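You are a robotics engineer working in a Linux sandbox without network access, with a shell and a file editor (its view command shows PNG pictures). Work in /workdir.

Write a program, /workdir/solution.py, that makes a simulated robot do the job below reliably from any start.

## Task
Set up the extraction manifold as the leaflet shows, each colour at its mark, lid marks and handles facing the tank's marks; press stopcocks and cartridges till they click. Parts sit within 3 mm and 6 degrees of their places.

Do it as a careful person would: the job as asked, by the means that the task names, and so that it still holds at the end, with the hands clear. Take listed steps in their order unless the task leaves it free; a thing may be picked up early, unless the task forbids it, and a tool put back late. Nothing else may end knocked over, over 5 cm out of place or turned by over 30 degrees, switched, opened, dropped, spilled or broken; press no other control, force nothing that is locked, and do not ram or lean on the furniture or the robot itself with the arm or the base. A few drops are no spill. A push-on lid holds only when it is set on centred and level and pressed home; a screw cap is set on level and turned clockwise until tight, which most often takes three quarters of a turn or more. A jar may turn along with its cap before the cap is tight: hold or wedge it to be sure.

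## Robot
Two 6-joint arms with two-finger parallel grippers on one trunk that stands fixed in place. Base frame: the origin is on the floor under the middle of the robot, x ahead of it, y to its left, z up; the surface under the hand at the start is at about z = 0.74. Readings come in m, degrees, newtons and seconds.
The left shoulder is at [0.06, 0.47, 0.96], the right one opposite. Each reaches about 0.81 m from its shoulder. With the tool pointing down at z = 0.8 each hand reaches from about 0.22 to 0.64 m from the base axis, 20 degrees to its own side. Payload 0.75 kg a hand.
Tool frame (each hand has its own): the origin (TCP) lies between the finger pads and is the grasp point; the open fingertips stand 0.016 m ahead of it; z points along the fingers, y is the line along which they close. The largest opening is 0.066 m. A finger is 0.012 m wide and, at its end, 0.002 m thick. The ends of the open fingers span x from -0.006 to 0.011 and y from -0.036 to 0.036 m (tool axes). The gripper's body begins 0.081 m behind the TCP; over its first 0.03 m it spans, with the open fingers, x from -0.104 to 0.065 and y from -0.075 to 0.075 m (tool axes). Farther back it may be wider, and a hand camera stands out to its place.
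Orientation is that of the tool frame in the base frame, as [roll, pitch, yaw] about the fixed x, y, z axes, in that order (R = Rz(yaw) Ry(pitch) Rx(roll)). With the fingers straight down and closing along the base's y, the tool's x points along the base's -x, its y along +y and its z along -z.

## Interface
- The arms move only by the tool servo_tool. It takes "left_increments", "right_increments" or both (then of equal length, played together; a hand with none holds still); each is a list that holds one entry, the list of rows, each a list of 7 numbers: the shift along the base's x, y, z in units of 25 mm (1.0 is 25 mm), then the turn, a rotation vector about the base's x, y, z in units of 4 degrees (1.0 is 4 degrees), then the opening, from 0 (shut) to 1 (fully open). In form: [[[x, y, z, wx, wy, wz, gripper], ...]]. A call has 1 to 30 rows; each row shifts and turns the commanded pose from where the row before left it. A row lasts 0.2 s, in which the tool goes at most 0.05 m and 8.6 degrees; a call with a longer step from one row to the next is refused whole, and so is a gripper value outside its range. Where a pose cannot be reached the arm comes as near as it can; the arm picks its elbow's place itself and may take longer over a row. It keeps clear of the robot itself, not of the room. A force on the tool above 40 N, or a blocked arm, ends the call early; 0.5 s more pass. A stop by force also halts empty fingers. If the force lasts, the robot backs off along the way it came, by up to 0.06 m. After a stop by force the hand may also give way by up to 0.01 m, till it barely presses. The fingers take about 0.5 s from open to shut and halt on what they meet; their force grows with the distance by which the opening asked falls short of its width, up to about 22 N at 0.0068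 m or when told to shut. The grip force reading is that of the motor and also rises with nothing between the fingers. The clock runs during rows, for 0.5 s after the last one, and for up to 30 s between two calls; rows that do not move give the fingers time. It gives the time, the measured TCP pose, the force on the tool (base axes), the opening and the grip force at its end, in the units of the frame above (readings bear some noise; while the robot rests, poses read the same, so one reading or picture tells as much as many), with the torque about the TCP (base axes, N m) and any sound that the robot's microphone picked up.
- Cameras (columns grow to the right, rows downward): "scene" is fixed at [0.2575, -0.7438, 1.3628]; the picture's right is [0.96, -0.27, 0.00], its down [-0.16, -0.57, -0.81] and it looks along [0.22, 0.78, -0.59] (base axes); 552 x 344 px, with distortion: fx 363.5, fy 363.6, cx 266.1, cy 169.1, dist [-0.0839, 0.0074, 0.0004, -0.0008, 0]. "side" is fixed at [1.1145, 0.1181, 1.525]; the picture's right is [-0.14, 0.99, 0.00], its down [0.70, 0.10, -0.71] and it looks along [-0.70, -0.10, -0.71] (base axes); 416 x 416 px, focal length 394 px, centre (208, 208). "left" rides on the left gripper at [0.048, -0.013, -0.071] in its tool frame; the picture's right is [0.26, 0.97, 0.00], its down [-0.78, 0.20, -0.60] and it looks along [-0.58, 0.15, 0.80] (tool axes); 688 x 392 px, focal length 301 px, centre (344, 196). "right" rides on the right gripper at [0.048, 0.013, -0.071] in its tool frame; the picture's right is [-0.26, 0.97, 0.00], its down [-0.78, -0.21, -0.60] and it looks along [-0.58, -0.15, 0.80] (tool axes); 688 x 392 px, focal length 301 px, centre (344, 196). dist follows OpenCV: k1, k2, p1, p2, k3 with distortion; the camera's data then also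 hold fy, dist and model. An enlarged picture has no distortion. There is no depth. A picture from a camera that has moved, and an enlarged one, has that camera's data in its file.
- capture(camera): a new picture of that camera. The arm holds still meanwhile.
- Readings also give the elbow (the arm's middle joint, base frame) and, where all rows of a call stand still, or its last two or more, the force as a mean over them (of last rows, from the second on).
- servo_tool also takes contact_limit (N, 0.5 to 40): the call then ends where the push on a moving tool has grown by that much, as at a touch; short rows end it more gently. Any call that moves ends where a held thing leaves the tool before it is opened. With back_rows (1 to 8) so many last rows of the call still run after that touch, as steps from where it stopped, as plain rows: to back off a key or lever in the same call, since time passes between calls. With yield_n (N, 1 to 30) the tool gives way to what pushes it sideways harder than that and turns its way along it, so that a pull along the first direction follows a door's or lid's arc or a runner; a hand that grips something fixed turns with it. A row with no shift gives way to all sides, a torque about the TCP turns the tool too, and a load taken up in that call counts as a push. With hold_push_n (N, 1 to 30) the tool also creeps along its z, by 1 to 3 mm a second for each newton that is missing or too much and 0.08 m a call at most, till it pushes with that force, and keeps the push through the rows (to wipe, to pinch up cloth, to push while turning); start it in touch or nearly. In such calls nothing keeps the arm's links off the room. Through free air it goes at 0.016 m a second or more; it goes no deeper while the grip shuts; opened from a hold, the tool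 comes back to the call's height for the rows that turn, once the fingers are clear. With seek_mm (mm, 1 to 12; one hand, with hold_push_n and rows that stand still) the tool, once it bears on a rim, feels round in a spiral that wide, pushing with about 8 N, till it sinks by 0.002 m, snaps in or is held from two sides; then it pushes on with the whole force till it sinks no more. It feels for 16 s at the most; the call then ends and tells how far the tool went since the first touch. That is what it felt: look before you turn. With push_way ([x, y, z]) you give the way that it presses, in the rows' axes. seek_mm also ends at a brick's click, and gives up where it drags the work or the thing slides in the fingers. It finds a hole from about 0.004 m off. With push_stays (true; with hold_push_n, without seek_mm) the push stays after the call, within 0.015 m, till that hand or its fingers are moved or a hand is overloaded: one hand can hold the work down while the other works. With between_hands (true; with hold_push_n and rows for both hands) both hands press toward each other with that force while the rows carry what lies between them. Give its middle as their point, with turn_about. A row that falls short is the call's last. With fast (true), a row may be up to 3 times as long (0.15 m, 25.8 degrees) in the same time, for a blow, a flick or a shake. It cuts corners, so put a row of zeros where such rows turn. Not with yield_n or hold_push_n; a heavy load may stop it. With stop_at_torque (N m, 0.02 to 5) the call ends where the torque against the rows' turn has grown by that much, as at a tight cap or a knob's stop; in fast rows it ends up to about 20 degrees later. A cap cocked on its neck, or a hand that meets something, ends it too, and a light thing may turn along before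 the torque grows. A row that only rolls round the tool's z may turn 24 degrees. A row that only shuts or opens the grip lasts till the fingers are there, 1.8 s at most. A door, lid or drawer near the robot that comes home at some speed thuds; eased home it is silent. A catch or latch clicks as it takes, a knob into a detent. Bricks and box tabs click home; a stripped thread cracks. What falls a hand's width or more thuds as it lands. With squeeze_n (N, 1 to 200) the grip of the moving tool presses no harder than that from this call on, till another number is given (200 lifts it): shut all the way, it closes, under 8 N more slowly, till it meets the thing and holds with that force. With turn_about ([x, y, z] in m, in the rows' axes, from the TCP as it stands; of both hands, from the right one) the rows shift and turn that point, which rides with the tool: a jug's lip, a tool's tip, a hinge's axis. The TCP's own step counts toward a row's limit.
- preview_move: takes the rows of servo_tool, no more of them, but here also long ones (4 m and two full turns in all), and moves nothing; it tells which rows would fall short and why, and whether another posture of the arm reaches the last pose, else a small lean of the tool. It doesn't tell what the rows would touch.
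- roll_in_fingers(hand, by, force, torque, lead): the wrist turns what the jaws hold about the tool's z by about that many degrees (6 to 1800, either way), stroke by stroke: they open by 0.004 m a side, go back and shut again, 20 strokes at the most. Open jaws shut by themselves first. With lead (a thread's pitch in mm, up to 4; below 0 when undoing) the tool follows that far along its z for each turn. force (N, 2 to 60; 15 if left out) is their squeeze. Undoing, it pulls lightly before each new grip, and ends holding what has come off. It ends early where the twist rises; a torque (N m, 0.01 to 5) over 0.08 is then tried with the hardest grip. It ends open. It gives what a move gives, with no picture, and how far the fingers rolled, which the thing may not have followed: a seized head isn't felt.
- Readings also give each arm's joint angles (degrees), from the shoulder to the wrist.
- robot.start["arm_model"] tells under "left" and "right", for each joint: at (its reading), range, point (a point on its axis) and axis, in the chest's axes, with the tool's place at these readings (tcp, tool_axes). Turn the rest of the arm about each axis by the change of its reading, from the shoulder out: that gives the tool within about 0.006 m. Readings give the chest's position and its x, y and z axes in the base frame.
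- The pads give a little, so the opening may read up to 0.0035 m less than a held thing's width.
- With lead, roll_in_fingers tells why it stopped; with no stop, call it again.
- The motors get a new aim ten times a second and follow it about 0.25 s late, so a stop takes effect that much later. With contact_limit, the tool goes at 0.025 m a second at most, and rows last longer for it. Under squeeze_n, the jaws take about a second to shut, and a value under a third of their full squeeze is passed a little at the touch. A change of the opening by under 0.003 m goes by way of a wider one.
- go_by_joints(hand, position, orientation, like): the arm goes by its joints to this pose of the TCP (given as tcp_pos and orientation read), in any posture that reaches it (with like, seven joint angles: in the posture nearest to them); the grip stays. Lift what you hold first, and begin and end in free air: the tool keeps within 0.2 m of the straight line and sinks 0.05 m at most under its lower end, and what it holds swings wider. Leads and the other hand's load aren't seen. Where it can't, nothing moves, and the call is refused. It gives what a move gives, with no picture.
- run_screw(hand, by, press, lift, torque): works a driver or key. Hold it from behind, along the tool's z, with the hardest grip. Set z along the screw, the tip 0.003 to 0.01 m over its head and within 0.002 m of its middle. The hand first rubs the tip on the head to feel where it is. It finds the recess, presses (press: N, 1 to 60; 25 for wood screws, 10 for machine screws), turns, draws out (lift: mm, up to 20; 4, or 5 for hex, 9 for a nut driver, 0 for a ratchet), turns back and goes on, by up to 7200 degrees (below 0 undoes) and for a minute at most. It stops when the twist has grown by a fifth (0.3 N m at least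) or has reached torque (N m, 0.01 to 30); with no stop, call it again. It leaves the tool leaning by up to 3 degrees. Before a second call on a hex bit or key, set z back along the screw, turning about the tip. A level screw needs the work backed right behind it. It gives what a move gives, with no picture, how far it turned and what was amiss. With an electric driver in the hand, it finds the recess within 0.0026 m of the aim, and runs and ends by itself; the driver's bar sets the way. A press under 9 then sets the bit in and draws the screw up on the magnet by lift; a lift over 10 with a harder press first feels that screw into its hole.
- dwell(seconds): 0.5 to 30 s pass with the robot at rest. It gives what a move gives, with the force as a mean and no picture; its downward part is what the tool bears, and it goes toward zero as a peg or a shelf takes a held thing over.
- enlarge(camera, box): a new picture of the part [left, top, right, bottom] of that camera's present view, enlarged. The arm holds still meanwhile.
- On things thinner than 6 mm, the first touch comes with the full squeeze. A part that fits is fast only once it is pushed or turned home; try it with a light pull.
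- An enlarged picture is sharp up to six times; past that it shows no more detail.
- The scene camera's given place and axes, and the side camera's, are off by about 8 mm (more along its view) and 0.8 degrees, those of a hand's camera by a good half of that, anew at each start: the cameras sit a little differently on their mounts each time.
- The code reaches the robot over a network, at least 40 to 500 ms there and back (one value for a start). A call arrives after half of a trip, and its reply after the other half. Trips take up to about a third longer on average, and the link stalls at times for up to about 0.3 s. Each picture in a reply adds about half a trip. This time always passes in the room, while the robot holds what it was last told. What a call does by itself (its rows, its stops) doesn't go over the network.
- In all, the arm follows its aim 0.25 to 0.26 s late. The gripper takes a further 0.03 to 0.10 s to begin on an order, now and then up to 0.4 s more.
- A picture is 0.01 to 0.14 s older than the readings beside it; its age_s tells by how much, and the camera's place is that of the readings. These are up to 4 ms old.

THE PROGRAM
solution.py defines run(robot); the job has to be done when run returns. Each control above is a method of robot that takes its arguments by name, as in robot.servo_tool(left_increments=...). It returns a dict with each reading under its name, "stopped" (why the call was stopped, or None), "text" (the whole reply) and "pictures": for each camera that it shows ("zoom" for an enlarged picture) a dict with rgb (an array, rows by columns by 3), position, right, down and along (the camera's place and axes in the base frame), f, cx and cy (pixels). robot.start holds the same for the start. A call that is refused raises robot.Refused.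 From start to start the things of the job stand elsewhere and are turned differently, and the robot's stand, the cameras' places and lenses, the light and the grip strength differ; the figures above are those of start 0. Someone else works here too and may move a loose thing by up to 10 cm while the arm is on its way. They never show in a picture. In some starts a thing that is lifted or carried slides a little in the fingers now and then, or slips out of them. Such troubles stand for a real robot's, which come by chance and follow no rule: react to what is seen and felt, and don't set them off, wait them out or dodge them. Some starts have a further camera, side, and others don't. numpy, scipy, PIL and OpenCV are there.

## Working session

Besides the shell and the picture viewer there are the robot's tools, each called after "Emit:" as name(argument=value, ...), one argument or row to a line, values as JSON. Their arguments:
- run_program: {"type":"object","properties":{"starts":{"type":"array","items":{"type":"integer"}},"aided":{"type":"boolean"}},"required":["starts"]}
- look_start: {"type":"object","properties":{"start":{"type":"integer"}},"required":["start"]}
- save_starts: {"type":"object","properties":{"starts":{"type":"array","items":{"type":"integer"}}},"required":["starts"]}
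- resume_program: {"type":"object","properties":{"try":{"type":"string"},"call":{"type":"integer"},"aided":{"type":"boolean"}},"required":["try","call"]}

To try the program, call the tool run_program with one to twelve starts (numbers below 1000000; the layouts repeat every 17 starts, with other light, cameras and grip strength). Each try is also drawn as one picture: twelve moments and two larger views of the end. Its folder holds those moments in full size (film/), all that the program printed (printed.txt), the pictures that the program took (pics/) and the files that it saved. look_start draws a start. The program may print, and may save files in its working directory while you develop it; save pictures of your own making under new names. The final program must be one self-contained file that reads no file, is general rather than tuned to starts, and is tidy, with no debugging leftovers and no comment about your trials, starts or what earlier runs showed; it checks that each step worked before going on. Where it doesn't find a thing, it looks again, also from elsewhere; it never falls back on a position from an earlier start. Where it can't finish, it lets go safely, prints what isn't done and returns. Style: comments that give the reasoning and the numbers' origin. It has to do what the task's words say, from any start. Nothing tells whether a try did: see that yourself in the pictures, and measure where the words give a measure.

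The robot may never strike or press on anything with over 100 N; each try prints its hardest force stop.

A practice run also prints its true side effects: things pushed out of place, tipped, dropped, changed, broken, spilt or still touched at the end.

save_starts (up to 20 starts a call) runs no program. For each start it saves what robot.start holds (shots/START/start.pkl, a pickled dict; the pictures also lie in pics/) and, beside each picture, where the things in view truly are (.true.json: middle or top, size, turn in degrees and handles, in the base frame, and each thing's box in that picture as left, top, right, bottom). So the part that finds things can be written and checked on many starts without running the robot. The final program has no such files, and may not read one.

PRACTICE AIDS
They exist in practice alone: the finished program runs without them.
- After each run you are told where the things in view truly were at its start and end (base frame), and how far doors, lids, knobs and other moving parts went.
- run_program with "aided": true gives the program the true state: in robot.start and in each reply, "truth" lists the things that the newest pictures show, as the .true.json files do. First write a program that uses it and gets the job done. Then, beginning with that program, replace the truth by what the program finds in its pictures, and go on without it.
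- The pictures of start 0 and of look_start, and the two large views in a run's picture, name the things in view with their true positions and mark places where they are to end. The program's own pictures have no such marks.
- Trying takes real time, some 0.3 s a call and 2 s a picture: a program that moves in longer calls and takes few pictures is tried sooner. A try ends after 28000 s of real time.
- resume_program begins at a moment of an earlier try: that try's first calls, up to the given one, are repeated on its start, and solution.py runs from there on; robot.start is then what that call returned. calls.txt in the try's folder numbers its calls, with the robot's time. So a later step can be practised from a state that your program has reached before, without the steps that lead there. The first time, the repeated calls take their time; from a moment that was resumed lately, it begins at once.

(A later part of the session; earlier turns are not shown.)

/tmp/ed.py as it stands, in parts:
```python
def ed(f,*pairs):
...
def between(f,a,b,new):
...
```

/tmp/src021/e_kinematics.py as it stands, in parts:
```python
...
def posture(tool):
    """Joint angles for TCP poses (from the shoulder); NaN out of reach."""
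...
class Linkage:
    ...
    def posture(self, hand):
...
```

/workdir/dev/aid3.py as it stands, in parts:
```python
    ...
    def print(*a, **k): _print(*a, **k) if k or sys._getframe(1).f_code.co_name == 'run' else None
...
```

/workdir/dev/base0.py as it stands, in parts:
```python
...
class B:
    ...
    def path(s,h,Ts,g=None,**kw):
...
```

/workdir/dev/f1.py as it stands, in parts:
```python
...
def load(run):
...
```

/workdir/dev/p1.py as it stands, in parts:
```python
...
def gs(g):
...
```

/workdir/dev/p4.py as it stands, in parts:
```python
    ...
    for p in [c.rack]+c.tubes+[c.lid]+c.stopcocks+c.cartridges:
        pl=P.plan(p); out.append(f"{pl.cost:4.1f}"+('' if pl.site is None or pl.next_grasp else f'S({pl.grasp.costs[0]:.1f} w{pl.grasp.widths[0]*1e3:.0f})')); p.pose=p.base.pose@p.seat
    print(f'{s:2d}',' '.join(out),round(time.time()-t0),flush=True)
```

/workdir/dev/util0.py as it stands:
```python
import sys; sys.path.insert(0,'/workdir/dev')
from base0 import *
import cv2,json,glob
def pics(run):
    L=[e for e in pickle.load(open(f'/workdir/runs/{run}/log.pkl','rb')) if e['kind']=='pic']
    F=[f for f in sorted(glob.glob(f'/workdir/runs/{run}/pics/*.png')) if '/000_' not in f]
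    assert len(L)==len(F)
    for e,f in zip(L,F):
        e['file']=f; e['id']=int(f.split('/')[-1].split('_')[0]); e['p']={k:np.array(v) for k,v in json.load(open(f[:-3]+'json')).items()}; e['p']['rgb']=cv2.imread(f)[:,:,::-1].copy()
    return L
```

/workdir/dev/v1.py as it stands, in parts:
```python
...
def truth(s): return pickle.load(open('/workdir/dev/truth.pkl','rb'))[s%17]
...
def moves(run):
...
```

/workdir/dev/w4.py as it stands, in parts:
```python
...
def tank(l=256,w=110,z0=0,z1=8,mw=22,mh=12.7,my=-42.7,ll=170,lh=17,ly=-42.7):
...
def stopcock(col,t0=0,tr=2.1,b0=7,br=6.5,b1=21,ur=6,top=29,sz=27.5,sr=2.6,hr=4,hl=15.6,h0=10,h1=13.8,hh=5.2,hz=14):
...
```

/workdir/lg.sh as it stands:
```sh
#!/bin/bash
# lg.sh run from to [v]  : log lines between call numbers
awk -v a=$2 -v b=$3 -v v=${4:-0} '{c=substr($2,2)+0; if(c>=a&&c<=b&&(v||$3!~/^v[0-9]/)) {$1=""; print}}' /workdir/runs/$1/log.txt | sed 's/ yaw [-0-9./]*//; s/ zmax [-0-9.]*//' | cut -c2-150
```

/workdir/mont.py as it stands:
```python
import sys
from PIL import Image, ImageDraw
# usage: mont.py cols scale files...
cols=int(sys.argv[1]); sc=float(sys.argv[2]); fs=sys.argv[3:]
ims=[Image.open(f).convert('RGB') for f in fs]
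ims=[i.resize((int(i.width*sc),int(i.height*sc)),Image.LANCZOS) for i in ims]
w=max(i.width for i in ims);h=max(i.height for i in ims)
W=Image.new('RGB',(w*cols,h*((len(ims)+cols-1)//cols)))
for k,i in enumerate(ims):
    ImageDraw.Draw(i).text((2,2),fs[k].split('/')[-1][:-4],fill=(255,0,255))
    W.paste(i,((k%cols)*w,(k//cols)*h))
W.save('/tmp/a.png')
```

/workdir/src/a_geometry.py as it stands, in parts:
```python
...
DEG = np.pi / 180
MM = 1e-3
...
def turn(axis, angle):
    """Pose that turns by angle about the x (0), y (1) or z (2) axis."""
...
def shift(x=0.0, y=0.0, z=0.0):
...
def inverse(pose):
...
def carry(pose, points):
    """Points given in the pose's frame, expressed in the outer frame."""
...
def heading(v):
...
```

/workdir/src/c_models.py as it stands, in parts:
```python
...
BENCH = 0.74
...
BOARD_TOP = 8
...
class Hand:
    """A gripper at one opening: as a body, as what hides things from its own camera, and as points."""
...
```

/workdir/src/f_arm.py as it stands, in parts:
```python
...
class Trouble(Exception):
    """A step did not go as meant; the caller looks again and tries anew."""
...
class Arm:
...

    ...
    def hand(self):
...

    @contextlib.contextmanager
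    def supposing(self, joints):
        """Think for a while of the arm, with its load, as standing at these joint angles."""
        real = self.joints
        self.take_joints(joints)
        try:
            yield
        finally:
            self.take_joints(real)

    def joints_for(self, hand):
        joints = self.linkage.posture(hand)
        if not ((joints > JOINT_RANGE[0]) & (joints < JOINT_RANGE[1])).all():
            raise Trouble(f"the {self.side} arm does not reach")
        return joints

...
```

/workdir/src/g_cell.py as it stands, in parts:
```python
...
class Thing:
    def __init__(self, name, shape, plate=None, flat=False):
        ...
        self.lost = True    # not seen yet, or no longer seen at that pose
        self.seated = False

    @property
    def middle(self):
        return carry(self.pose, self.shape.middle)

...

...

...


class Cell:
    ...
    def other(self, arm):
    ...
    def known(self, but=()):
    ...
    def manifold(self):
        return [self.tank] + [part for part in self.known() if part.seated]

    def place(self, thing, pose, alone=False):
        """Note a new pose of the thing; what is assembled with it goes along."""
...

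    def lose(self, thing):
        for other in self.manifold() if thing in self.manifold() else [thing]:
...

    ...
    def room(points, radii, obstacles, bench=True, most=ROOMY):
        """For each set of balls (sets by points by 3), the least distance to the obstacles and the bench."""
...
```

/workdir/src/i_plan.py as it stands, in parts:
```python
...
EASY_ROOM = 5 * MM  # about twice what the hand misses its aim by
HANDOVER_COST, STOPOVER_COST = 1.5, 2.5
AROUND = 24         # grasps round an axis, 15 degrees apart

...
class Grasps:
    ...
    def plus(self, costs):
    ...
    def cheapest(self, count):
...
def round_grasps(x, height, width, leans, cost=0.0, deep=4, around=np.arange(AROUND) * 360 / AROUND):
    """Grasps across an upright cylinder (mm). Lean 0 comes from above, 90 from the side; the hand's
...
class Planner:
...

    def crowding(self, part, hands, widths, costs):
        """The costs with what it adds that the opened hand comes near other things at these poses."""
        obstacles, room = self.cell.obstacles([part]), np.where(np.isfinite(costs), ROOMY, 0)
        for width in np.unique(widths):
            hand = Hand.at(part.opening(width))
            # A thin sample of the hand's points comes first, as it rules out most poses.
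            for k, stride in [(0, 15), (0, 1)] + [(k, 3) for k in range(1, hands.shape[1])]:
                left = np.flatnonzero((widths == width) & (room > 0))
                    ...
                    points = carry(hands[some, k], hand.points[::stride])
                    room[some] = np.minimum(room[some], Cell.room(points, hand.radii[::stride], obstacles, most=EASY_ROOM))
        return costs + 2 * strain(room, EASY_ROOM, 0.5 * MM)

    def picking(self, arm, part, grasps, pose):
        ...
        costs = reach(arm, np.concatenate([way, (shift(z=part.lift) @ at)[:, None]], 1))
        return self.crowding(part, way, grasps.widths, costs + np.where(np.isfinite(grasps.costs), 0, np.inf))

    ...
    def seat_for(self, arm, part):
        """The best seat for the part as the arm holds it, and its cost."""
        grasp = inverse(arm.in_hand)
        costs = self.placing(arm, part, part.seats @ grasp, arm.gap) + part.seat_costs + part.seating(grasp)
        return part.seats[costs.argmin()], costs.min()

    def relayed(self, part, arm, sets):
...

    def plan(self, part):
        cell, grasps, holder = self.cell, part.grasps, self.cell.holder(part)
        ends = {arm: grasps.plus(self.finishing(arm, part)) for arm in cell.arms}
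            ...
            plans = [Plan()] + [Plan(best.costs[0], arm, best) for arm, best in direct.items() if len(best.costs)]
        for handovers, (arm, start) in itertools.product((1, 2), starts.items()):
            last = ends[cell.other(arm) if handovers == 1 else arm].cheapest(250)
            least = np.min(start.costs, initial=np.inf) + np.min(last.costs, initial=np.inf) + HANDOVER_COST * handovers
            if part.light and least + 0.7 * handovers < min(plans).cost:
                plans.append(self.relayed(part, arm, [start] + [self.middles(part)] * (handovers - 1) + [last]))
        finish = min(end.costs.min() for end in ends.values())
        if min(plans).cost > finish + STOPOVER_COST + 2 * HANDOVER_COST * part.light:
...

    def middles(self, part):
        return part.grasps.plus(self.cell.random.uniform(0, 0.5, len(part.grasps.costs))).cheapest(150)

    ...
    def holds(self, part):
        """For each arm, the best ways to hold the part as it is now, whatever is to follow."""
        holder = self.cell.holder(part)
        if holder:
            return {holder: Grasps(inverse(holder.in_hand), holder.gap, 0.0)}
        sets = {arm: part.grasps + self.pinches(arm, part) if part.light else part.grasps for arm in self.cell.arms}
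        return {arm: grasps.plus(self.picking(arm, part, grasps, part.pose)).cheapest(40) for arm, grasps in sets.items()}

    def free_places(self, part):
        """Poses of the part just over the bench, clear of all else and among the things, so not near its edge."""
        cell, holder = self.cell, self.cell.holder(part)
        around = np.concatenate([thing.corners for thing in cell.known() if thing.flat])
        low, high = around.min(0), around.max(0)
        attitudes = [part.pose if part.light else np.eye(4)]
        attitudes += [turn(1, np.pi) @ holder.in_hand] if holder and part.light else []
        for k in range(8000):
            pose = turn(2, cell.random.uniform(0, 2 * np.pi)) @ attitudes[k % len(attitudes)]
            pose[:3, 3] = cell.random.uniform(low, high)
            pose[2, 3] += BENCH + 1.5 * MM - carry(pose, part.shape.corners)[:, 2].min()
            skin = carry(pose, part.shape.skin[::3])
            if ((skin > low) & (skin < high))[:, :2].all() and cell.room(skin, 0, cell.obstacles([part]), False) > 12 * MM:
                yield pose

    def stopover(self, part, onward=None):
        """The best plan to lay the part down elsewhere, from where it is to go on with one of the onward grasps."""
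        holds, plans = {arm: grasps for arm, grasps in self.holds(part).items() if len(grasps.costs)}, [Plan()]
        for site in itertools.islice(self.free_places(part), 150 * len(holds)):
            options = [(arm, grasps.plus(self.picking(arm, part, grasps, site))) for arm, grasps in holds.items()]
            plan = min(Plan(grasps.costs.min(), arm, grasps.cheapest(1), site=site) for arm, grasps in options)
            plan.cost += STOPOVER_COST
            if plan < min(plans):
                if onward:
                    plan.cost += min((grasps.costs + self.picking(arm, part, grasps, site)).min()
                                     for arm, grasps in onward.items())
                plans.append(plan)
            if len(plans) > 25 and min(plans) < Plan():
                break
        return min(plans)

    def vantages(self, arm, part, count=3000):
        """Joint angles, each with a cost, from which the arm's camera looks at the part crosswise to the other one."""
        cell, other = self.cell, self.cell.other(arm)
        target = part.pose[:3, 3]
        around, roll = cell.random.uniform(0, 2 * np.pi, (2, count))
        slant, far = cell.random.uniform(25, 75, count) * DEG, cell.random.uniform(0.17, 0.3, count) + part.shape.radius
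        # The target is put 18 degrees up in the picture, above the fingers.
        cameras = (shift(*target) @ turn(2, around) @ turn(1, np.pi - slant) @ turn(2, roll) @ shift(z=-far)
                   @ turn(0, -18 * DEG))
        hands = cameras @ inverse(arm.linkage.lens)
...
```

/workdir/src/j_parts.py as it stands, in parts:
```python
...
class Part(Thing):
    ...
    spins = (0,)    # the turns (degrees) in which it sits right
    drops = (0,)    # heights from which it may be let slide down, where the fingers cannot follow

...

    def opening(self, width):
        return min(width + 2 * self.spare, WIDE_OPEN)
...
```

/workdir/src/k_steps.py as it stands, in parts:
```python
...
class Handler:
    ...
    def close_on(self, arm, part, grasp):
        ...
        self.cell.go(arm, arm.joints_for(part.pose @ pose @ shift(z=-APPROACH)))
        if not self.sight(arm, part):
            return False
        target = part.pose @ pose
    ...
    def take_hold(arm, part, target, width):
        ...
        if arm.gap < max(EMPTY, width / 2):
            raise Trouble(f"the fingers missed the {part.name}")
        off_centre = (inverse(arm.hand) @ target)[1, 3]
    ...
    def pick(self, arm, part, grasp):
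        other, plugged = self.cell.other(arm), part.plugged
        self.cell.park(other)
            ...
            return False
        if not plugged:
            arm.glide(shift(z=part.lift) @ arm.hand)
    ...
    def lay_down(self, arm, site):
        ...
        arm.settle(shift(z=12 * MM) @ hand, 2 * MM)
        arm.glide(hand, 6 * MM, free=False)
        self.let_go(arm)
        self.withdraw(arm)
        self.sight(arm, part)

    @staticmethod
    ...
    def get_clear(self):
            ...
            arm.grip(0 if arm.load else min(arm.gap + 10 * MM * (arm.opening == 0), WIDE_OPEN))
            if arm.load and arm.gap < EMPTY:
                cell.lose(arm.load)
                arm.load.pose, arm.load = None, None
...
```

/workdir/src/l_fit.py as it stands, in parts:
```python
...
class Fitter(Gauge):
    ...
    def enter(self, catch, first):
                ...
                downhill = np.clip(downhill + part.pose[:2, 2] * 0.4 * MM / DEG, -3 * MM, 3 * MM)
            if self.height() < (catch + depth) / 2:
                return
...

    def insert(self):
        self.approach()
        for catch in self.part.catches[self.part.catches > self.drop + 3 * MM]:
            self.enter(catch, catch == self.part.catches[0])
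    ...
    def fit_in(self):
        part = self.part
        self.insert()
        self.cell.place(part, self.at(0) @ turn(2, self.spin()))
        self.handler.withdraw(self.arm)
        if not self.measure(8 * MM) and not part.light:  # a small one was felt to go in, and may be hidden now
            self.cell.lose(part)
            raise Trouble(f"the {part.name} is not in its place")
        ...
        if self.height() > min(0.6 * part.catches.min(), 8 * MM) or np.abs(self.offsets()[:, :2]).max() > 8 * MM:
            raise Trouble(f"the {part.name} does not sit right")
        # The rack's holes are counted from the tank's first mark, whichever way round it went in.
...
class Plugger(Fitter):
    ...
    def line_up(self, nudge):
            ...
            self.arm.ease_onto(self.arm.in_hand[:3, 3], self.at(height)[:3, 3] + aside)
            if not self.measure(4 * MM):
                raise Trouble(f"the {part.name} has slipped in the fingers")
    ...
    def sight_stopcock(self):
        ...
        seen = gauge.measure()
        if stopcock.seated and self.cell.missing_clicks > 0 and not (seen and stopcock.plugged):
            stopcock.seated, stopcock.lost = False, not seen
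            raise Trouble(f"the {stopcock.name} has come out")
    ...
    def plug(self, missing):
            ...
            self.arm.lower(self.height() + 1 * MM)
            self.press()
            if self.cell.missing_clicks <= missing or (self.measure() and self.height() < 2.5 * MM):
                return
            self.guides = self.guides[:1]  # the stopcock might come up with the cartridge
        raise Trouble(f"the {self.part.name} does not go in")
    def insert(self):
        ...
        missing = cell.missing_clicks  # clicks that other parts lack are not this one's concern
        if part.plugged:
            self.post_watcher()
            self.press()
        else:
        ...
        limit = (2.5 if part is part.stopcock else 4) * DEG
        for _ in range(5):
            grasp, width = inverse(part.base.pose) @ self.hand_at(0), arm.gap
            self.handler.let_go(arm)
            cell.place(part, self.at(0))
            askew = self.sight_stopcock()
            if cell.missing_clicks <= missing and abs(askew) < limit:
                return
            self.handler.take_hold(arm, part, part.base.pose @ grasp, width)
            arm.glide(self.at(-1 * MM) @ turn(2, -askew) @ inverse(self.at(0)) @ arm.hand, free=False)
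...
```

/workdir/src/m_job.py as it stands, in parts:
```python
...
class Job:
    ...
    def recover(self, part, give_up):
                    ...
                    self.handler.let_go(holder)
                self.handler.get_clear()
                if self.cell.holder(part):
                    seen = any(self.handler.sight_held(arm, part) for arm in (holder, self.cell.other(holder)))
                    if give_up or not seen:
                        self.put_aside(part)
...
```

```bash
cd /workdir/dev; export OPENBLAS_NUM_THREADS=1; python3 - <<'E'
from ed import *
between('j_parts.py','    @property\n    def plugged','    def opening','')
ed('g_cell.py','        self.seated = False\n','        self.plugged = False  # stands with its tip in its socket, clicked or not\n        self.seated = False\n',
'if part.seated]','if part.seated or part.plugged]')
ed('k_steps.py','if not self.sight(arm, part):\n            return False','if not self.sight(arm, part.base if part.plugged else part):\n            return False',
'''            raise Trouble(f"the fingers missed''','''            part.plugged = False
            raise Trouble(f"the fingers missed''',
'other, plugged = self.cell.other(arm), part.plugged','other = self.cell.other(arm)','if not plugged:','if not part.plugged:',
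'''            if arm.load and arm.gap < EMPTY:
                cell.lose''','''            if arm.load and arm.load.plugged:
                self.let_go(arm)
            if arm.load and arm.gap < EMPTY:
                cell.lose''')
ed('m_job.py','''                holder = self.cell.holder(part)
                if holder and part.plugged:
                    self.handler.let_go(holder)
                self.handler.get_clear()
                if self.cell.holder(part):
''','''                self.handler.get_clear()
                holder = self.cell.holder(part)
                if holder:
''')
ed('l_fit.py','if self.height() < (catch + depth) / 2:','if self.height() < (catch + depth) / 2 or arm.gap < EMPTY:',
'''    def insert(self):
        self.approach()''','''    def insert(self):
        """Put the part in and let go; tells whether it was felt to go in."""
        self.approach()''',
'''free=False)
        self.handler.let_go(self.arm)
''','''free=False)
        felt = self.arm.gap > EMPTY
        self.handler.let_go(self.arm)
        return felt and self.part.light
''',
'''        self.insert()
        self.cell.place(part, self.at(0) @ turn(2, self.spin()))''','''        felt = self.insert()
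        self.cell.place(part, self.at(0) @ turn(2, self.spin()), alone=True)''',
'''and not part.light:  # a small one was felt to go in, and may be hidden now
''','''and not felt:
''','''            raise Trouble(f"the {part.name} does not sit right")''','''            part.plugged = False
            raise Trouble(f"the {part.name} does not sit right")''',
'if not self.measure(4 * MM):','if self.arm.gap < EMPTY or not self.measure(4 * MM):',
'''not (seen and stopcock.plugged):
            stopcock.seated, stopcock.lost = False, not seen''','''not (seen and gauge.height() < 4 * MM):
            stopcock.plugged, stopcock.seated, stopcock.lost = False, False, not seen''',
'''< 2.5 * MM):
                return''','''< 2.5 * MM):
                self.part.plugged = True
                return''','cell.place(part, self.at(0))','cell.place(part, self.at(0), alone=True)',
'''        for _ in range(5):
            grasp''','''        for corrections in range(6):
            grasp''',
'''            if cell.missing_clicks <= missing and abs(askew) < limit:
                return
''','''            if cell.missing_clicks <= missing and abs(askew) < limit + 0.2 * DEG * corrections or corrections == 5:
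                return True
''','''            self.press()
        self.handler.let_go(arm)
''','''            self.press()
''')
ed('i_plan.py','''        grasp = inverse(arm.in_hand)
''','''        grasp = inverse(arm.in_hand)
        if part.plugged:
            return part.seat @ turn(2, part.round * heading((inverse(part.base.pose) @ part.pose)[:3, 0])), 0.0
''','''        for handovers, (arm, start) in''','''        if part.plugged:
            return min(plans)
        for handovers, (arm, start) in''',
'def crowding(self, part, hands, widths, costs):','def crowding(self, part, hands, widths, costs, graze=0.0):',
'''at these poses."""
        obstacles, room''','''at these poses.
        The fingertips may come nearer by graze."""
        obstacles, room''',
'''            hand = Hand.at(part.opening(width))
''','''            hand = Hand.at(part.opening(width))
            radii = hand.radii - np.interp(hand.points[:, 2], [-20 * MM, -5 * MM], [0, graze])
''','points, hand.radii[::stride], obstacles, most','points, radii[::stride], obstacles, most',
'''        return self.crowding(part, way, grasps.widths, costs + np.where(np.isfinite(grasps.costs), 0, np.inf))''',
'''        costs[np.isinf(grasps.costs)] = np.inf
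        return self.crowding(part, way, grasps.widths, costs, 2.5 * MM)  # the soft arm touches the bench gently''')
E
python3 - <<'E'
from p1 import *
for s in range(17):
    T=truth(s); print(s,[(round(x['centre'][0],2),round(x['centre'][1],2),x['yaw']) for n,x in T.items() if 'tank' in n or 'lid' in n],[x.get('tilt') for n,x in T.items() if 'stopcock' in n])
E
cd ..; grep -h -B1 -A3 "was stopped" runs/017*/log.txt | grep -v "^--" | cut -c1-170 | head -20
```

```text
0 [(0.48, 0.07, 8.0), (0.61, 0.3, -90.0)] [124, 124, 124, 124]
1 [(0.47, -0.02, -77.0), (0.51, 0.3, -90.0)] [124, 124, 41, 124]
2 [(0.51, -0.06, -94.0), (0.56, 0.25, -90.0)] [124, 124, 124, 124]
3 [(0.57, -0.05, -90.0), (0.61, 0.25, -90.0)] [124, 124, 124, 90]
4 [(0.44, 0.08, 6.0), (0.56, 0.35, -90.0)] [124, 124, 124, 90]
5 [(0.59, 0.04, -97.0), (0.61, 0.35, -90.0)] [124, 103, 124, 124]
6 [(0.44, 0.01, -13.0), (0.51, 0.3, -90.0)] [124, 124, 124, 124]
7 [(0.41, -0.06, -88.0), (0.56, 0.25, -90.0)] [124, 124, 124, 124]
8 [(0.43, -0.1, -21.0), (0.56, 0.25, -90.0)] [124, 41, 124, 124]
9 [(0.53, 0.04, -84.0), (0.56, 0.35, -90.0)] [90, 41, 124, 124]
10 [(0.36, 0.04, -68.0), (0.46, 0.35, -90.0)] [124, 41, 41, 90]
11 [(0.61, 0.1, -84.0), (0.61, 0.4, -90.0)] [124, 124, 124, 124]
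12 [(0.47, 0.04, 107.0), (0.51, 0.35, -90.0)] [90, 124, 41, 90]
13 [(0.43, 0.05, 167.0), (0.56, 0.35, -90.0)] [41, 124, 41, 124]
14 [(0.56, -0.03, -86.0), (0.34, 0.03, 94.0)] [41, 124, 124, 124]
15 [(0.57, -0.07, 88.0), (0.56, 0.25, -90.0)] [41, 124, 124, 124]
16 [(0.34, -0.01, -101.0), (0.51, 0.3, -90.0)] [87, 124, 124, 124]
218s c147 TEXT [] stopped in row 9 (left hand): the held thing left the tool; the commanded pose is now the measured one
218s c147 TROUBLE the left arm was stopped: stopped in row 9 (left hand): the held thing left the tool; the commanded pose is now the measured one
219s c148 grip right 66.0 66.1 [-0.5 0.5 0.2]
221s c149 grip left 0.0 0.0 [-0.6 0.2 -1.5]
221s c149 LOSE rack get_clear
834s c553 TEXT [] stopped in row 3 (left hand): the held thing left the tool; the commanded pose is now the measured one
834s c553 TROUBLE the left arm was stopped: stopped in row 3 (left hand): the held thing left the tool; the commanded pose is now the measured one
835s c554 grip left 10.0 9.9 [-0.1 -0.2 0. ]
838s c556 grip right 0.0 11.6 [2.2 -2. -1.1]
838s c557 v140 r yellow stopcock m0.31 n70 [-2.5 4.5 -2.2 -0.2 -2.1 2.7] err [-9. 8.5 -1.9] tilt 70.6/68 yaw -130.8/-134.0
1096s c727 TEXT [] stopped in row 2 (left hand): the force on the tool passed its limit at 40 N (the readings are from after the stop); the commanded pose is now the meas
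1096s c727 TROUBLE the left arm was stopped: stopped in row 2 (left hand): the force on the tool passed its limit at 40 N (the readings are from after the stop); the comm
1097s c728 grip right 22.4 22.4 [-0.1 -0.6 -0.1]
1098s c729 grip left 0.0 0.0 [0.6 1.2 0. ]
1098s c729 LOSE red stopcock get_clear
```

```bash
cd /workdir; ./lg.sh 017_start13 137 156 | cut -c1-130; echo; ./lg.sh 017_start7 545 556 1 | cut -c1-150; echo; ./lg.sh 017_start8 712 729 1 | cut -c1-150
```

```text
c137 MEASURE True off [2.8 0.9 -2.9] ang [-0.7 -0.3 -0.1] truly [0.2 -0.7 0. ] tilt 0
c137 TROUBLE the rack does not sit right
c138 grip left 17.1 17.1 [-1.5 0.7 0.2]
c139 grip right 66.0 66.1 [0.6 -0.2 -0.7]
c139 PLAN rack 1.5L(-94,z78 l0)
c144 settle left 1 [0.2 -0.3 1.3 -0.2 -0.2 -0.1]
c145 settle left 0 [0.8 -0.6 0.2 -0. -0.2 -0.2]
c146 grip left 0.0 11.0 [-1.1 -0.5 -0.1]
c147 TEXT [] stopped in row 9 (left hand): the held thing left the tool; the commanded pose is now the measured one
c147 TROUBLE the left arm was stopped: stopped in row 9 (left hand): the held thing left the tool; the commanded pose is now the m
c148 grip right 66.0 66.1 [-0.5 0.5 0.2]
c149 grip left 0.0 0.0 [-0.6 0.2 -1.5]
c149 LOSE rack get_clear
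c150 grip left 10.0 9.9 [-0.9 0.4 -0.2]
c151 FOUND rack err [3.3 1.4 -0.8] tilt 0.2/0
c151 PLAN rack 2.4L(94,z78 l20)
c155 settle left 1 [0.1 -1.3 -0.9 -0.1 -0.1 -0. ]

c545 v138 r yellow stopcock m0.57 n64 [0.5 0. 1.1 -2.2 -0.8 -0.1] err [-3.1 0.8 1.7] tilt 124.7/124
c545 v138 r yellow stopcock m0.63 n59 [-1.1 -0.5 1.9 1.2 -11.4 -3.4] err [-3.1 1.2 1.3] tilt 121.1/124
c545 v138 r yellow stopcock m0.55 n65 [3. 0.7 0. -4. 12.5 4.4] err [-3.1 0.7 1.7] tilt 125.6/124
c545 v138 r yellow stopcock m0.61 n58 [-2.7 -1.6 4.1 2.3 -24.7 -9.5] err [-3.1 1.2 1.2] tilt 120.9/124
c545 v138 r yellow stopcock m0.45 n60 [-4.4 -0. 0.4 -2.5 -8.2 -4.6] err [-4.6 1.3 -0.5] tilt 154.5/124
c545 v138 r yellow stopcock m0.41 n54 [0.5 2.3 -6.5 0.1 -6.1 -4.2] err [-3.2 3.4 -4.6] tilt 84.4/124
c545 v138 r yellow stopcock m0.30 n54 [-2.2 -1. 3.6 -3.2 4.3 2.5] err [-4.9 0.4 2.4] tilt 157.4/124
c545 PLAN yellow stopcock 2.0R(-2,z12 l120^)(2,z23 l30^) [371.3 -9.6 1007. ]
c548 v139 l yellow stopcock m0.77 n35 [-1.5 3.6 1.1 2. -0.1 -1.2] err [-5.8 2.4 0.7] tilt 68.8/69
c550 settle left 2 [0.4 0.4 -0.1 0.1 0. 0.1]
c552 settle left 1 [0.8 0.8 -0.3 0.1 -0.1 0.2]
c553 TEXT [] stopped in row 3 (left hand): the held thing left the tool; the commanded pose is now the measured one
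c553 TROUBLE the left arm was stopped: stopped in row 3 (left hand): the held thing left the tool; the commanded pose is now the measured one
c554 grip left 10.0 9.9 [-0.1 -0.2 0. ]
c556 grip right 0.0 11.6 [2.2 -2. -1.1]

c713 v177 l red stopcock m0.31 n33 [0.8 2. -0.1 -3.1 -0.8 2.3] err [-3.3 -2.6 -1.4] tilt 107.4/105
c713 v177 l red stopcock m0.29 n28 [-0.9 -1.5 -0.6 -4.4 -7.5 0.4] err [-5.6 -6.1 -2.6] tilt 92.7/105
c713 v177 l red stopcock m0.31 n20 [0.8 0.5 -0.7 -1.3 1.7 2.7] err [-2.4 -3.6 -0.4] tilt 118.3/105
c713 v177 l red stopcock m0.21 n29 [-1.4 -1.6 0.1 -2.3 1.3 2.2] err [-7.7 -5. -4.6] tilt 82.4/105
c713 v177 l red stopcock m0.20 n22 [0.8 -0.7 1.1 -4.3 2.5 3.4] err [-1.3 -4.7 2.3] tilt 132.2/105
c713 v177 l red stopcock m0.15 n37 [-1.1 1.2 -0.9 4.9 -5. -1.4] err [-8.1 -2. -5.6] tilt 56.6/105
c713 v177 l red stopcock m0.27 n24 [-1.5 -0.5 -0.8 6.7 -4.3 -5.6] err [1. -0.5 3.1] tilt 135.4/105
c716 settle left 2 [1.3 0.8 0.4 -0.1 -0.3 0.1]
c718 grip left 21.8 21.9 [0.8 -1.1 -0.2]
c720 v178 l red stopcock m0.38 n65 [-0.9 3.9 -4.6 -0.4 -6.2 1. ] err [0.1 -2.7 -0.2] tilt 48.2/90
c720 v178 rests red stopcock m0.85 n73 err [0. -2.6 -0.3] tilt 88.8/90
c720 PLAN red stopcock 6.2L(3,z22 l89^) [309.9 209.5 747.8] cpu 4
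c723 v179 l red stopcock m0.83 n67 [0.1 0.2 0.2 0.2 -0.7 0.2] err [0.1 -2.4 -0.1] tilt 89.0/90
c724 settle left 1 [-0.1 0.9 -1. 0.2 0.2 -0. ]
c725 settle left 0 [0.6 -0.3 0.4 -0. 0. -0. ]
c726 grip left 0.0 16.1 [0.5 -0.3 0.4]
c727 TEXT [] stopped in row 2 (left hand): the force on the tool passed its limit at 40 N (the readings are from after the stop); the commanded pose 
c727 TROUBLE the left arm was stopped: stopped in row 2 (left hand): the force on the tool passed its limit at 40 N (the readings are from after the 
c728 grip right 22.4 22.4 [-0.1 -0.6 -0.1]
c729 grip left 0.0 0.0 [0.6 1.2 0. ]
c729 LOSE red stopcock get_clear
```

```bash
cd /workdir/dev; export OPENBLAS_NUM_THREADS=1; python3 - <<'E'
from v1 import *
for run,a,b in (('017_start8',724,727),('017_start7',547,556),('017_start13',146,147)):
  for m in moves(run):
    if a<=m['call']<=b: print(m['call'],m['side'][0],(m['q']/DEG).round(),len(m['aims']),m['w'][:3].round(),(m['aims'][-1][:3,3]/MM).round(),round(m['gap']/MM,1))
W=[]
for r in glob.glob('/workdir/runs/017*'):
    for m in moves(os.path.basename(r)): W.append((np.linalg.norm(m['w'][:3]),r[-2:],m['call'],(m['q']/DEG).round()))
W.sort(key=lambda w:-w[0]); print(len(W)); [print(w) for w in W[:8]]
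E
grep -h "c547\|c548\|c549" ../runs/017_start7/log.txt | cut -c1-150; rm -f /tmp/a.png; cd ..; python3 mont.py 3 0.7 runs/017_start7/v138.jpg runs/017_start7/v139.jpg runs/017_start7/v140.jpg
```

```text
724 l [-42.  15. 134.   4.  29.  -3.] 6 [ 1.  1. -3.] [287. 275. 782.] 21.9
725 l [-42.  18. 134.   4.  26.  -4.] 5 [ 1. -0. -2.] [287. 275. 766.] 21.9
726 l [-42.  18. 134.   4.  26.  -4.] 3 [ 3. -1.  1.] [287. 275. 766.] 16.1
727 l [-42.  18. 134.   4.  26.  -3.] 7 [ 1. -1.  1.] [288. 275. 807.] 0.0
547 l [-55.   1. 104. -17.  24. -36.] 16 [ 2. -2.  1.] [ 334.   42. 1072.] 21.2
549 l [-55.   5. 101. -15.  25. -36.] 5 [ 1. -0. -0.] [ 343.   24. 1057.] 21.2
550 l [-55.   5. 101. -15.  25. -36.] 4 [ 2. -1.  0.] [ 343.   24. 1057.] 21.2
551 l [-56.   8. 100. -16.  23. -36.] 6 [ 2. -2. -0.] [ 349.   13. 1047.] 21.2
552 l [-55.   8. 100. -15.  23. -36.] 4 [ 2. -2.  0.] [ 349.   13. 1047.] 21.2
553 l [-55.   8. 100. -16.  23. -36.] 3 [-2.  0.  0.] [ 349.   14. 1047.] 0.0
554 l [-55.   8. 100. -16.  23. -36.] 3 [-1. -1.  0.] [ 349.   14. 1048.] 9.9
555 l [-54.   0. 104. -15.  27. -37.] 8 [-2.  1. -0.] [ 335.   45. 1075.] 9.9
556 r [39. 21. 94. 78. 53. 26.] 3 [0. 1. 0.] [ 372.  -13. 1021.] 11.6
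146 l [-53.  37.  76.  -2.  69.  54.] 3 [ 2. -3. -1.] [360.  65. 864.] 11.0
147 l [-53.  32.  69.  -2.  80.  54.] 12 [ 2. -2.  2.] [357.  66. 964.] 0.0
6045
(np.float64(21.542748199800318), '11', 1179, array([-50.,  53.,  69., 102.,  61.,  54.]))
(np.float64(21.329322539640117), 't9', 1049, array([ 60.,  53.,  64., -86.,  48., -66.]))
(np.float64(20.500243900988107), '11', 1201, array([-49.,  51.,  70.,  97.,  59.,  55.]))
(np.float64(19.73220717507294), 't9', 1098, array([ 60.,  53.,  65., -89.,  46., -63.]))
(np.float64(19.62880536354671), 't9', 1051, array([ 60.,  53.,  64., -86.,  48., -66.]))
(np.float64(19.525624189766635), 't9', 1100, array([ 60.,  53.,  65., -89.,  46., -63.]))
(np.float64(19.49897433200013), '11', 1177, array([-50.,  52.,  69., 102.,  61.,  54.]))
(np.float64(19.22212267154697), '11', 1203, array([-49.,  51.,  69.,  97.,  59.,  55.]))
826s c548 v139 l yellow stopcock m0.77 n35 [-1.5 3.6 1.1 2. -0.1 -1.2] err [-5.8 2.4 0.7] tilt 68.8/69 yaw -133.6/-134.0
```

View /tmp/a.png

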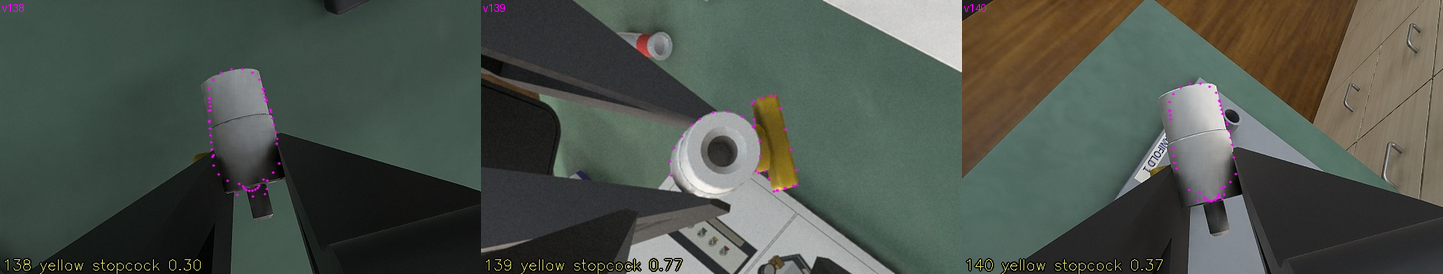

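```bash
cd /workdir/dev; export OPENBLAS_NUM_THREADS=1; python3 - <<'E'
from ed import *
ed('i_plan.py','''    def plan(self, part):
        cell, grasps''','''    def carrying(self, part):
        """The best plan in which the part is not laid down on the way."""
        cell, grasps''','''        if part.plugged:
            return min(plans)
        for handovers, (arm, start) in itertools.product((1, 2), starts.items()):''','''        for handovers, (arm, start) in itertools.product((1, 2), starts.items()):''',
'if part.light and least + 0.7','if part.light and not part.plugged and least + 0.7',
'AROUND = 24 ','''SPARE_BENCH = np.array([[0.25, -0.55], [0.70, 0.55]])  # well off the bench's edge and the boxes at its far side
AROUND = 24 ''')
between('i_plan.py','        finish = min(end.costs.min()','    def middles','''        return min(plans)

    def plan(self, part):
        plan = self.carrying(part)
        least = min(self.finishing(arm, part).min() for arm in self.cell.arms) + 2 * HANDOVER_COST * part.light
        if plan.cost > least + STOPOVER_COST and not part.plugged:
            plan = min(plan, self.stopover(part))
        return plan

''')
between('i_plan.py','    def free_places','    def vantages','''    def free_places(self, part):
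        """Poses of the part just over the bench or a board, clear of all else."""
        cell, holder, obstacles = self.cell, self.cell.holder(part), self.cell.obstacles([part])
        # It is laid as it would lie by itself, or else hung straight down from the fingers and left to topple.
        attitudes = part.rests if holder else [max(part.rests, key=lambda rest: rest[2, :3] @ part.pose[2, :3])]
        for k in range(20000):
            hung = holder and part.light and k > 600 and k % 2
            pose = turn(1, np.pi) @ holder.in_hand if hung else cell.random.choice(attitudes)
            pose = turn(2, cell.random.uniform(0, 2 * np.pi)) @ pose
            pose[:2, 3] = cell.random.uniform(*SPARE_BENCH)
            pose[2, 3] += BENCH + 1.5 * MM - carry(pose, part.shape.corners)[:, 2].min()
            skin = carry(pose, part.shape.skin[::3])
            if any((np.abs(carry(inverse(board.pose), skin)) < board.shape.half)[:, :2].all()
                   for board in cell.boards if not board.lost):
                pose[2, 3] += BOARD_TOP * MM
                skin[:, 2] = np.maximum(skin[:, 2], BENCH + 13 * MM) + BOARD_TOP * MM
            if (skin[:, :2].clip(*SPARE_BENCH) == skin[:, :2]).all() and cell.room(skin, 0, obstacles, False) > 12 * MM:
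                yield pose

    def layings(self, part):
        """Plans that lay the part down somewhere else."""
        holds = {arm: grasps for arm, grasps in self.holds(part).items() if len(grasps.costs)}
        for site in itertools.islice(self.free_places(part), 500 * bool(holds)):
            options = [(arm, grasps.plus(self.picking(arm, part, grasps, site))) for arm, grasps in holds.items()]
            plan = min(Plan(grasps.costs.min() + STOPOVER_COST, arm, grasps.cheapest(1), site=site) for arm, grasps in options)
            if plan < Plan():
                yield plan

    def stopover(self, part):
        """The best plan to lay the part down, with what it costs to go on from there."""
        onward = {arm: part.grasps.plus(0 if part.light else self.finishing(arm, part)) for arm in self.cell.arms}
        choices = []
        for plan in self.layings(part):
            hope = min(grasps.plus(self.picking(arm, part, grasps, plan.site)).costs.min() for arm, grasps in onward.items())
            choices.append((plan.cost + min(hope, HOPELESS), plan))
            if sum(cost < HOPELESS for cost, _ in choices) == 20:
                break
        plans = [plan for _, plan in sorted(choices)[:4]]
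        for plan in plans:
            with self.cell.supposing(part, plan.site):
                plan.cost += min(self.carrying(part).cost, HOPELESS)
        return min(plans, default=Plan())

''')
ed('i_plan.py','HANDOVER_COST, STOPOVER_COST = 1.5, 2.5','HANDOVER_COST, STOPOVER_COST, HOPELESS = 1.5, 2.5, 50')
ed('g_cell.py','''    def lose(self, thing):''','''    @contextlib.contextmanager
    def supposing(self, thing, pose):
        """Think for a while of the thing as lying at this pose."""
        holder, real, thing.pose = self.holder(thing), thing.pose, pose
        if holder:
            holder.load = None
        try:
            yield
        finally:
            thing.pose = real
            if holder:
                holder.load = thing

    def lose(self, thing):''')
ed('j_parts.py','''    drops = (0,) ''','''    rests = [np.eye(4)]  # the poses in which it may lie on the bench
    drops = (0,) ''')
ed('/workdir/dev/p4.py',"p.pose=p.base.pose@p.seat","p.pose=p.base.pose@p.seat; p.seated=True")
E
cat >> p1.py <<'E'
_mk=mkcell
def mkcell(s):
    c=_mk(s)
    if c.leaflet.pose is None:
        for f in sorted(glob.glob(f'/workdir/runs/01[4-9]_start{s}/v*.pkl'))[::-1][:5]:
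            d=pickle.load(open(f,'rb'))
            if 'leaflet' in d['things']: c.leaflet.pose=d['things']['leaflet']
    return c
E
(python3 p4.py 0 1 2 3 4 5 6 7 > /tmp/o1 2>&1 &  python3 p4.py 8 9 10 11 12 13 14 15 16 > /tmp/o2 2>&1; wait); cat /tmp/o1 /tmp/o2
```

```text
 0  0.5  0.0  0.0  0.1  0.3  0.6  5.5S(1.1 w20)  2.1  2.4  2.2  2.5  0.5  1.3  3.8 6
 1  0.5  0.1  0.6  1.1  1.6  0.6  2.2  5.8S(1.1 w12)  3.5  2.1  0.9  0.9  0.8  0.7 5
 2  1.1  1.0  1.6  1.9  2.2  1.2  2.2  2.2  2.2  inf  0.7  0.8  0.5  0.6 2
 3  0.9  1.6  2.3  2.6  2.3  1.3  2.3  2.1  2.9  3.7  inf  0.3  1.9  1.3 2
 4  0.5  0.0  0.0  0.0  0.0  0.5  2.0  2.4  1.9  2.4  0.7  0.6  0.5  0.6 4
 5  0.8  0.5  1.2  1.5  2.2  1.1  2.4  2.7  2.4  2.3  3.2  4.8S(1.4 w16)  0.6  0.6 4
 6  0.5  0.0  0.0  0.3  1.1  0.5  2.0  2.2  2.4  2.2  0.7  0.6  1.1  0.4 3
 7  0.5  0.1  0.5  1.1  1.6  0.6  2.1  2.2  2.2  4.2  1.2  1.2  1.0  0.5 3
 8  0.9  0.6  1.2  2.0  2.1  0.8  2.1  0.2  2.1  2.2  1.3  0.9  1.4  0.5 4
 9  0.5  0.1  0.4  1.1  1.8  0.7  4.0  3.0  2.4  2.2  0.4  0.6  0.6  0.6 3
10  0.5  0.0  0.0  0.0  0.2  0.5  1.9  3.4  0.3  2.0  1.0  0.3  0.3  1.5 4
11  0.8  0.5  0.9  1.5  2.2  1.1  2.5  2.2  4.4  2.8  2.3  1.0  1.8  5.6S(2.3 w36) 3
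12  0.5  1.4  1.0  0.3  0.0  0.6  0.7  2.0  0.1  0.7  0.6  0.3  0.9  0.9 3
13  0.5  1.1  0.3  0.0  0.0  0.6  0.2  2.0  0.3  2.8  0.7  1.7  0.9  1.2 3
14  1.4  1.1  1.9  2.3  2.3  3.7S(0.1 w60)  2.9  2.3  2.1  2.1  0.5  0.4  0.2  1.0 5
15  3.3S(0.0 w12)  2.4  2.2  1.9  2.3  3.4S(0.1 w60)  1.3  1.1  2.3  1.5  1.2  0.8  0.3  0.5 4
16  0.5  0.0  0.0  0.0  0.2  0.5  1.9  1.8  2.0  2.0  0.5  1.5  0.4  0.4 4
```

```bash
cd /workdir/dev; export OPENBLAS_NUM_THREADS=1; cat > q3.py <<'E'
from p1 import *
for s,name in ((2,'blue stopcock'),(3,'red cartridge'),(11,'blue cartridge'),(5,'yellow cartridge'),(0,'red stopcock'),(1,'yellow stopcock')):
    c=mkcell(s); P=Planner(c); p=[t for t in c.small if t.name==name][0]
    for t in c.known(): t.lost=False
    T=c.tank.pose; pin={a:P.pinches(a,p,200000) for a in c.arms}
    print(s,name,p.middle,p.pose[:3,2])
    for dx,dy,a in [(0,0,0),(-30,15,-20),(-300,0,0)][:3 if s in(2,3) else 1]:
        c.tank.pose=shift(dx*MM,dy*MM)@T@turn(2,a*DEG)
        for arm in c.arms:
          sets=[pin[arm]]+([round_grasps(0,h,16,range(20,165,5),deep=d,around=np.arange(72)*5) for h in (22,37,55) for d in (4,0)] if p.round else [round_grasps(0,h,12,range(0,185,5),deep=d,around=np.arange(72)*5) for h in (26,11) for d in (4,0)])
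          for k,G in enumerate(sets):
            if not len(G.costs): continue
            g=G.plus(P.picking(arm,p,G,p.pose)).cheapest(1)
            if len(g.costs):
                H=p.pose@g.poses[0]; print('  ',dx,arm.side[0],k,round(g.costs[0],1),gs(g),'w',round(g.widths[0]/MM),'z',H[:3,2],'roll',round(np.arcsin(H[2,1])/DEG),(arm.linkage.posture(H)/DEG).round())
E
python3 q3.py
```

```text
2 blue stopcock [ 0.6  -0.04  0.75] [-0.3   0.77 -0.56]
   -30 r 0 1.2 (-2,z12 l140^) w 16 z [ 0.33  0.57 -0.75] roll 25 [ 33.  63.  52.  35.  32. -12.]
   -30 r 3 0.6 (-2,z14 l140^) w 12 z [ 0.37  0.66 -0.65] roll 49 [32. 62. 60. 60. 25.  6.]
   -30 r 4 0.5 (0,z11 l140^) w 12 z [ 0.36  0.62 -0.69] roll 46 [32. 61. 59. 49. 27. 20.]
   -300 r 0 0.9 (-2,z14 l129^) w 16 z [ 0.49  0.47 -0.73] roll 24 [37. 60. 60. 14. 19. 19.]
   -300 r 2 1.8 (0,z26 l130^) w 12 z [ 0.39  0.37 -0.85] roll 32 [38. 66. 44.  5. 39. 79.]
   -300 r 3 0.4 (-3,z14 l130^) w 12 z [ 0.48  0.49 -0.72] roll 43 [36. 60. 61. 22. 18. 51.]
   -300 r 4 0.3 (0,z11 l130^) w 12 z [ 0.48  0.49 -0.72] roll 43 [36. 59. 62. 23. 17. 51.]
3 red cartridge [ 0.69 -0.16  0.75] [-0.24  0.97  0.03]
   -30 r 0 2.7 (-2,z18 l106) w 40 z [ 0.47  0.43 -0.77] roll -3 [ 21.  65.  48.  26.  32. -44.]
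   -30 r 2 1.7 (0,z22 l90) w 16 z [ 0.55  0.17 -0.82] roll -35 [ 27.  66.  45. -10.  36. -69.]
   -30 r 4 1.6 (0,z37 l95) w 16 z [ 0.53  0.25 -0.81] roll -35 [ 27.  65.  45.  -2.  34. -77.]
   -30 r 6 1.6 (0,z55 l90^) w 16 z [ 0.62  0.18 -0.77] roll 40 [ 30.  65.  49. -19.  29. 121.]
   -300 r 0 2.7 (-2,z18 l106) w 40 z [ 0.47  0.43 -0.77] roll -3 [ 21.  65.  48.  26.  32. -44.]
   -300 r 2 1.7 (0,z22 l90) w 16 z [ 0.55  0.17 -0.82] roll -35 [ 27.  66.  45. -10.  36. -69.]
   -300 r 4 1.6 (0,z37 l95) w 16 z [ 0.53  0.25 -0.81] roll -35 [ 27.  65.  45.  -2.  34. -77.]
   -300 r 6 1.5 (0,z55 l90) w 16 z [ 0.62  0.18 -0.77] roll -40 [ 31.  65.  48. -19.  29. -59.]
11 blue cartridge [ 0.64 -0.09  0.75] [-0.87  0.5   0.03]
   0 r 0 1.7 (-1,z59 l62^) w 32 z [ 0.59  0.14 -0.8 ] roll -6 [ 40.  64.  49. -27.  36.  33.]
   0 r 6 1.4 (0,z55 l70) w 16 z [ 0.47  0.19 -0.86] roll -25 [  37.   66.   43.  -11.   43. -102.]
5 yellow cartridge [ 0.63 -0.14  0.75] [ 0.68 -0.73  0.03]
   0 r 0 1.5 (1,z58 l95^) w 16 z [ 0.35  0.17 -0.92] roll -21 [  29.   63.   47.   -2.   48. -105.]
   0 r 1 1.7 (1,z22 l90^) w 16 z [ 0.27  0.21 -0.94] roll -20 [  31.   63.   46.    3.   51. -104.]
   0 r 2 1.1 (0,z22 l90^) w 16 z [ 0.27  0.21 -0.94] roll -20 [  31.   62.   47.    3.   51. -104.]
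   0 r 3 1.5 (1,z37 l90^) w 16 z [ 0.27  0.21 -0.94] roll -20 [  29.   64.   43.    4.   53. -106.]
   0 r 4 0.9 (0,z37 l90^) w 16 z [ 0.27  0.21 -0.94] roll -20 [  29.   63.   44.    4.   53. -106.]
   0 r 5 1.4 (2,z55 l90^) w 16 z [ 0.33  0.27 -0.91] roll -25 [  27.   61.   51.    7.   44. -111.]
   0 r 6 0.6 (0,z55 l80) w 16 z [ 0.26  0.44 -0.86] roll 30 [22. 61. 51. 26. 45. 51.]
0 red stopcock [ 0.7  -0.19  0.75] [ 0.06  0.83 -0.56]
   0 r 0 0.9 (-2,z12 l135^) w 16 z [ 0.62  0.33 -0.72] roll 17 [23. 60. 59. 13. 17.  9.]
   0 r 2 2.2 (0,z26 l135^) w 12 z [ 0.52  0.27 -0.81] roll 36 [24. 66. 45.  4. 33. 86.]
   0 r 3 0.8 (-3,z13 l120) w 12 z [ 0.67  0.06 -0.74] roll -39 [ 29.  64.  52. -34.  29. -60.]
   0 r 4 0.6 (0,z11 l115) w 12 z [ 0.79  0.04 -0.61] roll -46 [ 31.  62.  62. -71.  23. -28.]
1 yellow stopcock [ 0.61 -0.1   0.75] [ 0.48  0.68 -0.56]
   0 r 0 1.0 (1,z11 l163) w 12 z [ 0.21  0.68 -0.7 ] roll 25 [ 24.  61.  59.  54.  41. -49.]
   0 r 2 2.1 (0,z26 l160) w 12 z [ 0.21  0.6  -0.77] roll 24 [ 26.  65.  49.  40.  44. -29.]
   0 r 3 0.7 (1,z15 l160) w 12 z [ 0.17  0.67 -0.73] roll 36 [ 24.  63.  52.  49.  46. -23.]
   0 r 4 0.7 (0,z11 l165) w 12 z [ 0.23  0.75 -0.61] roll 51 [ 22.  61.  62.  68.  41. -19.]
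```

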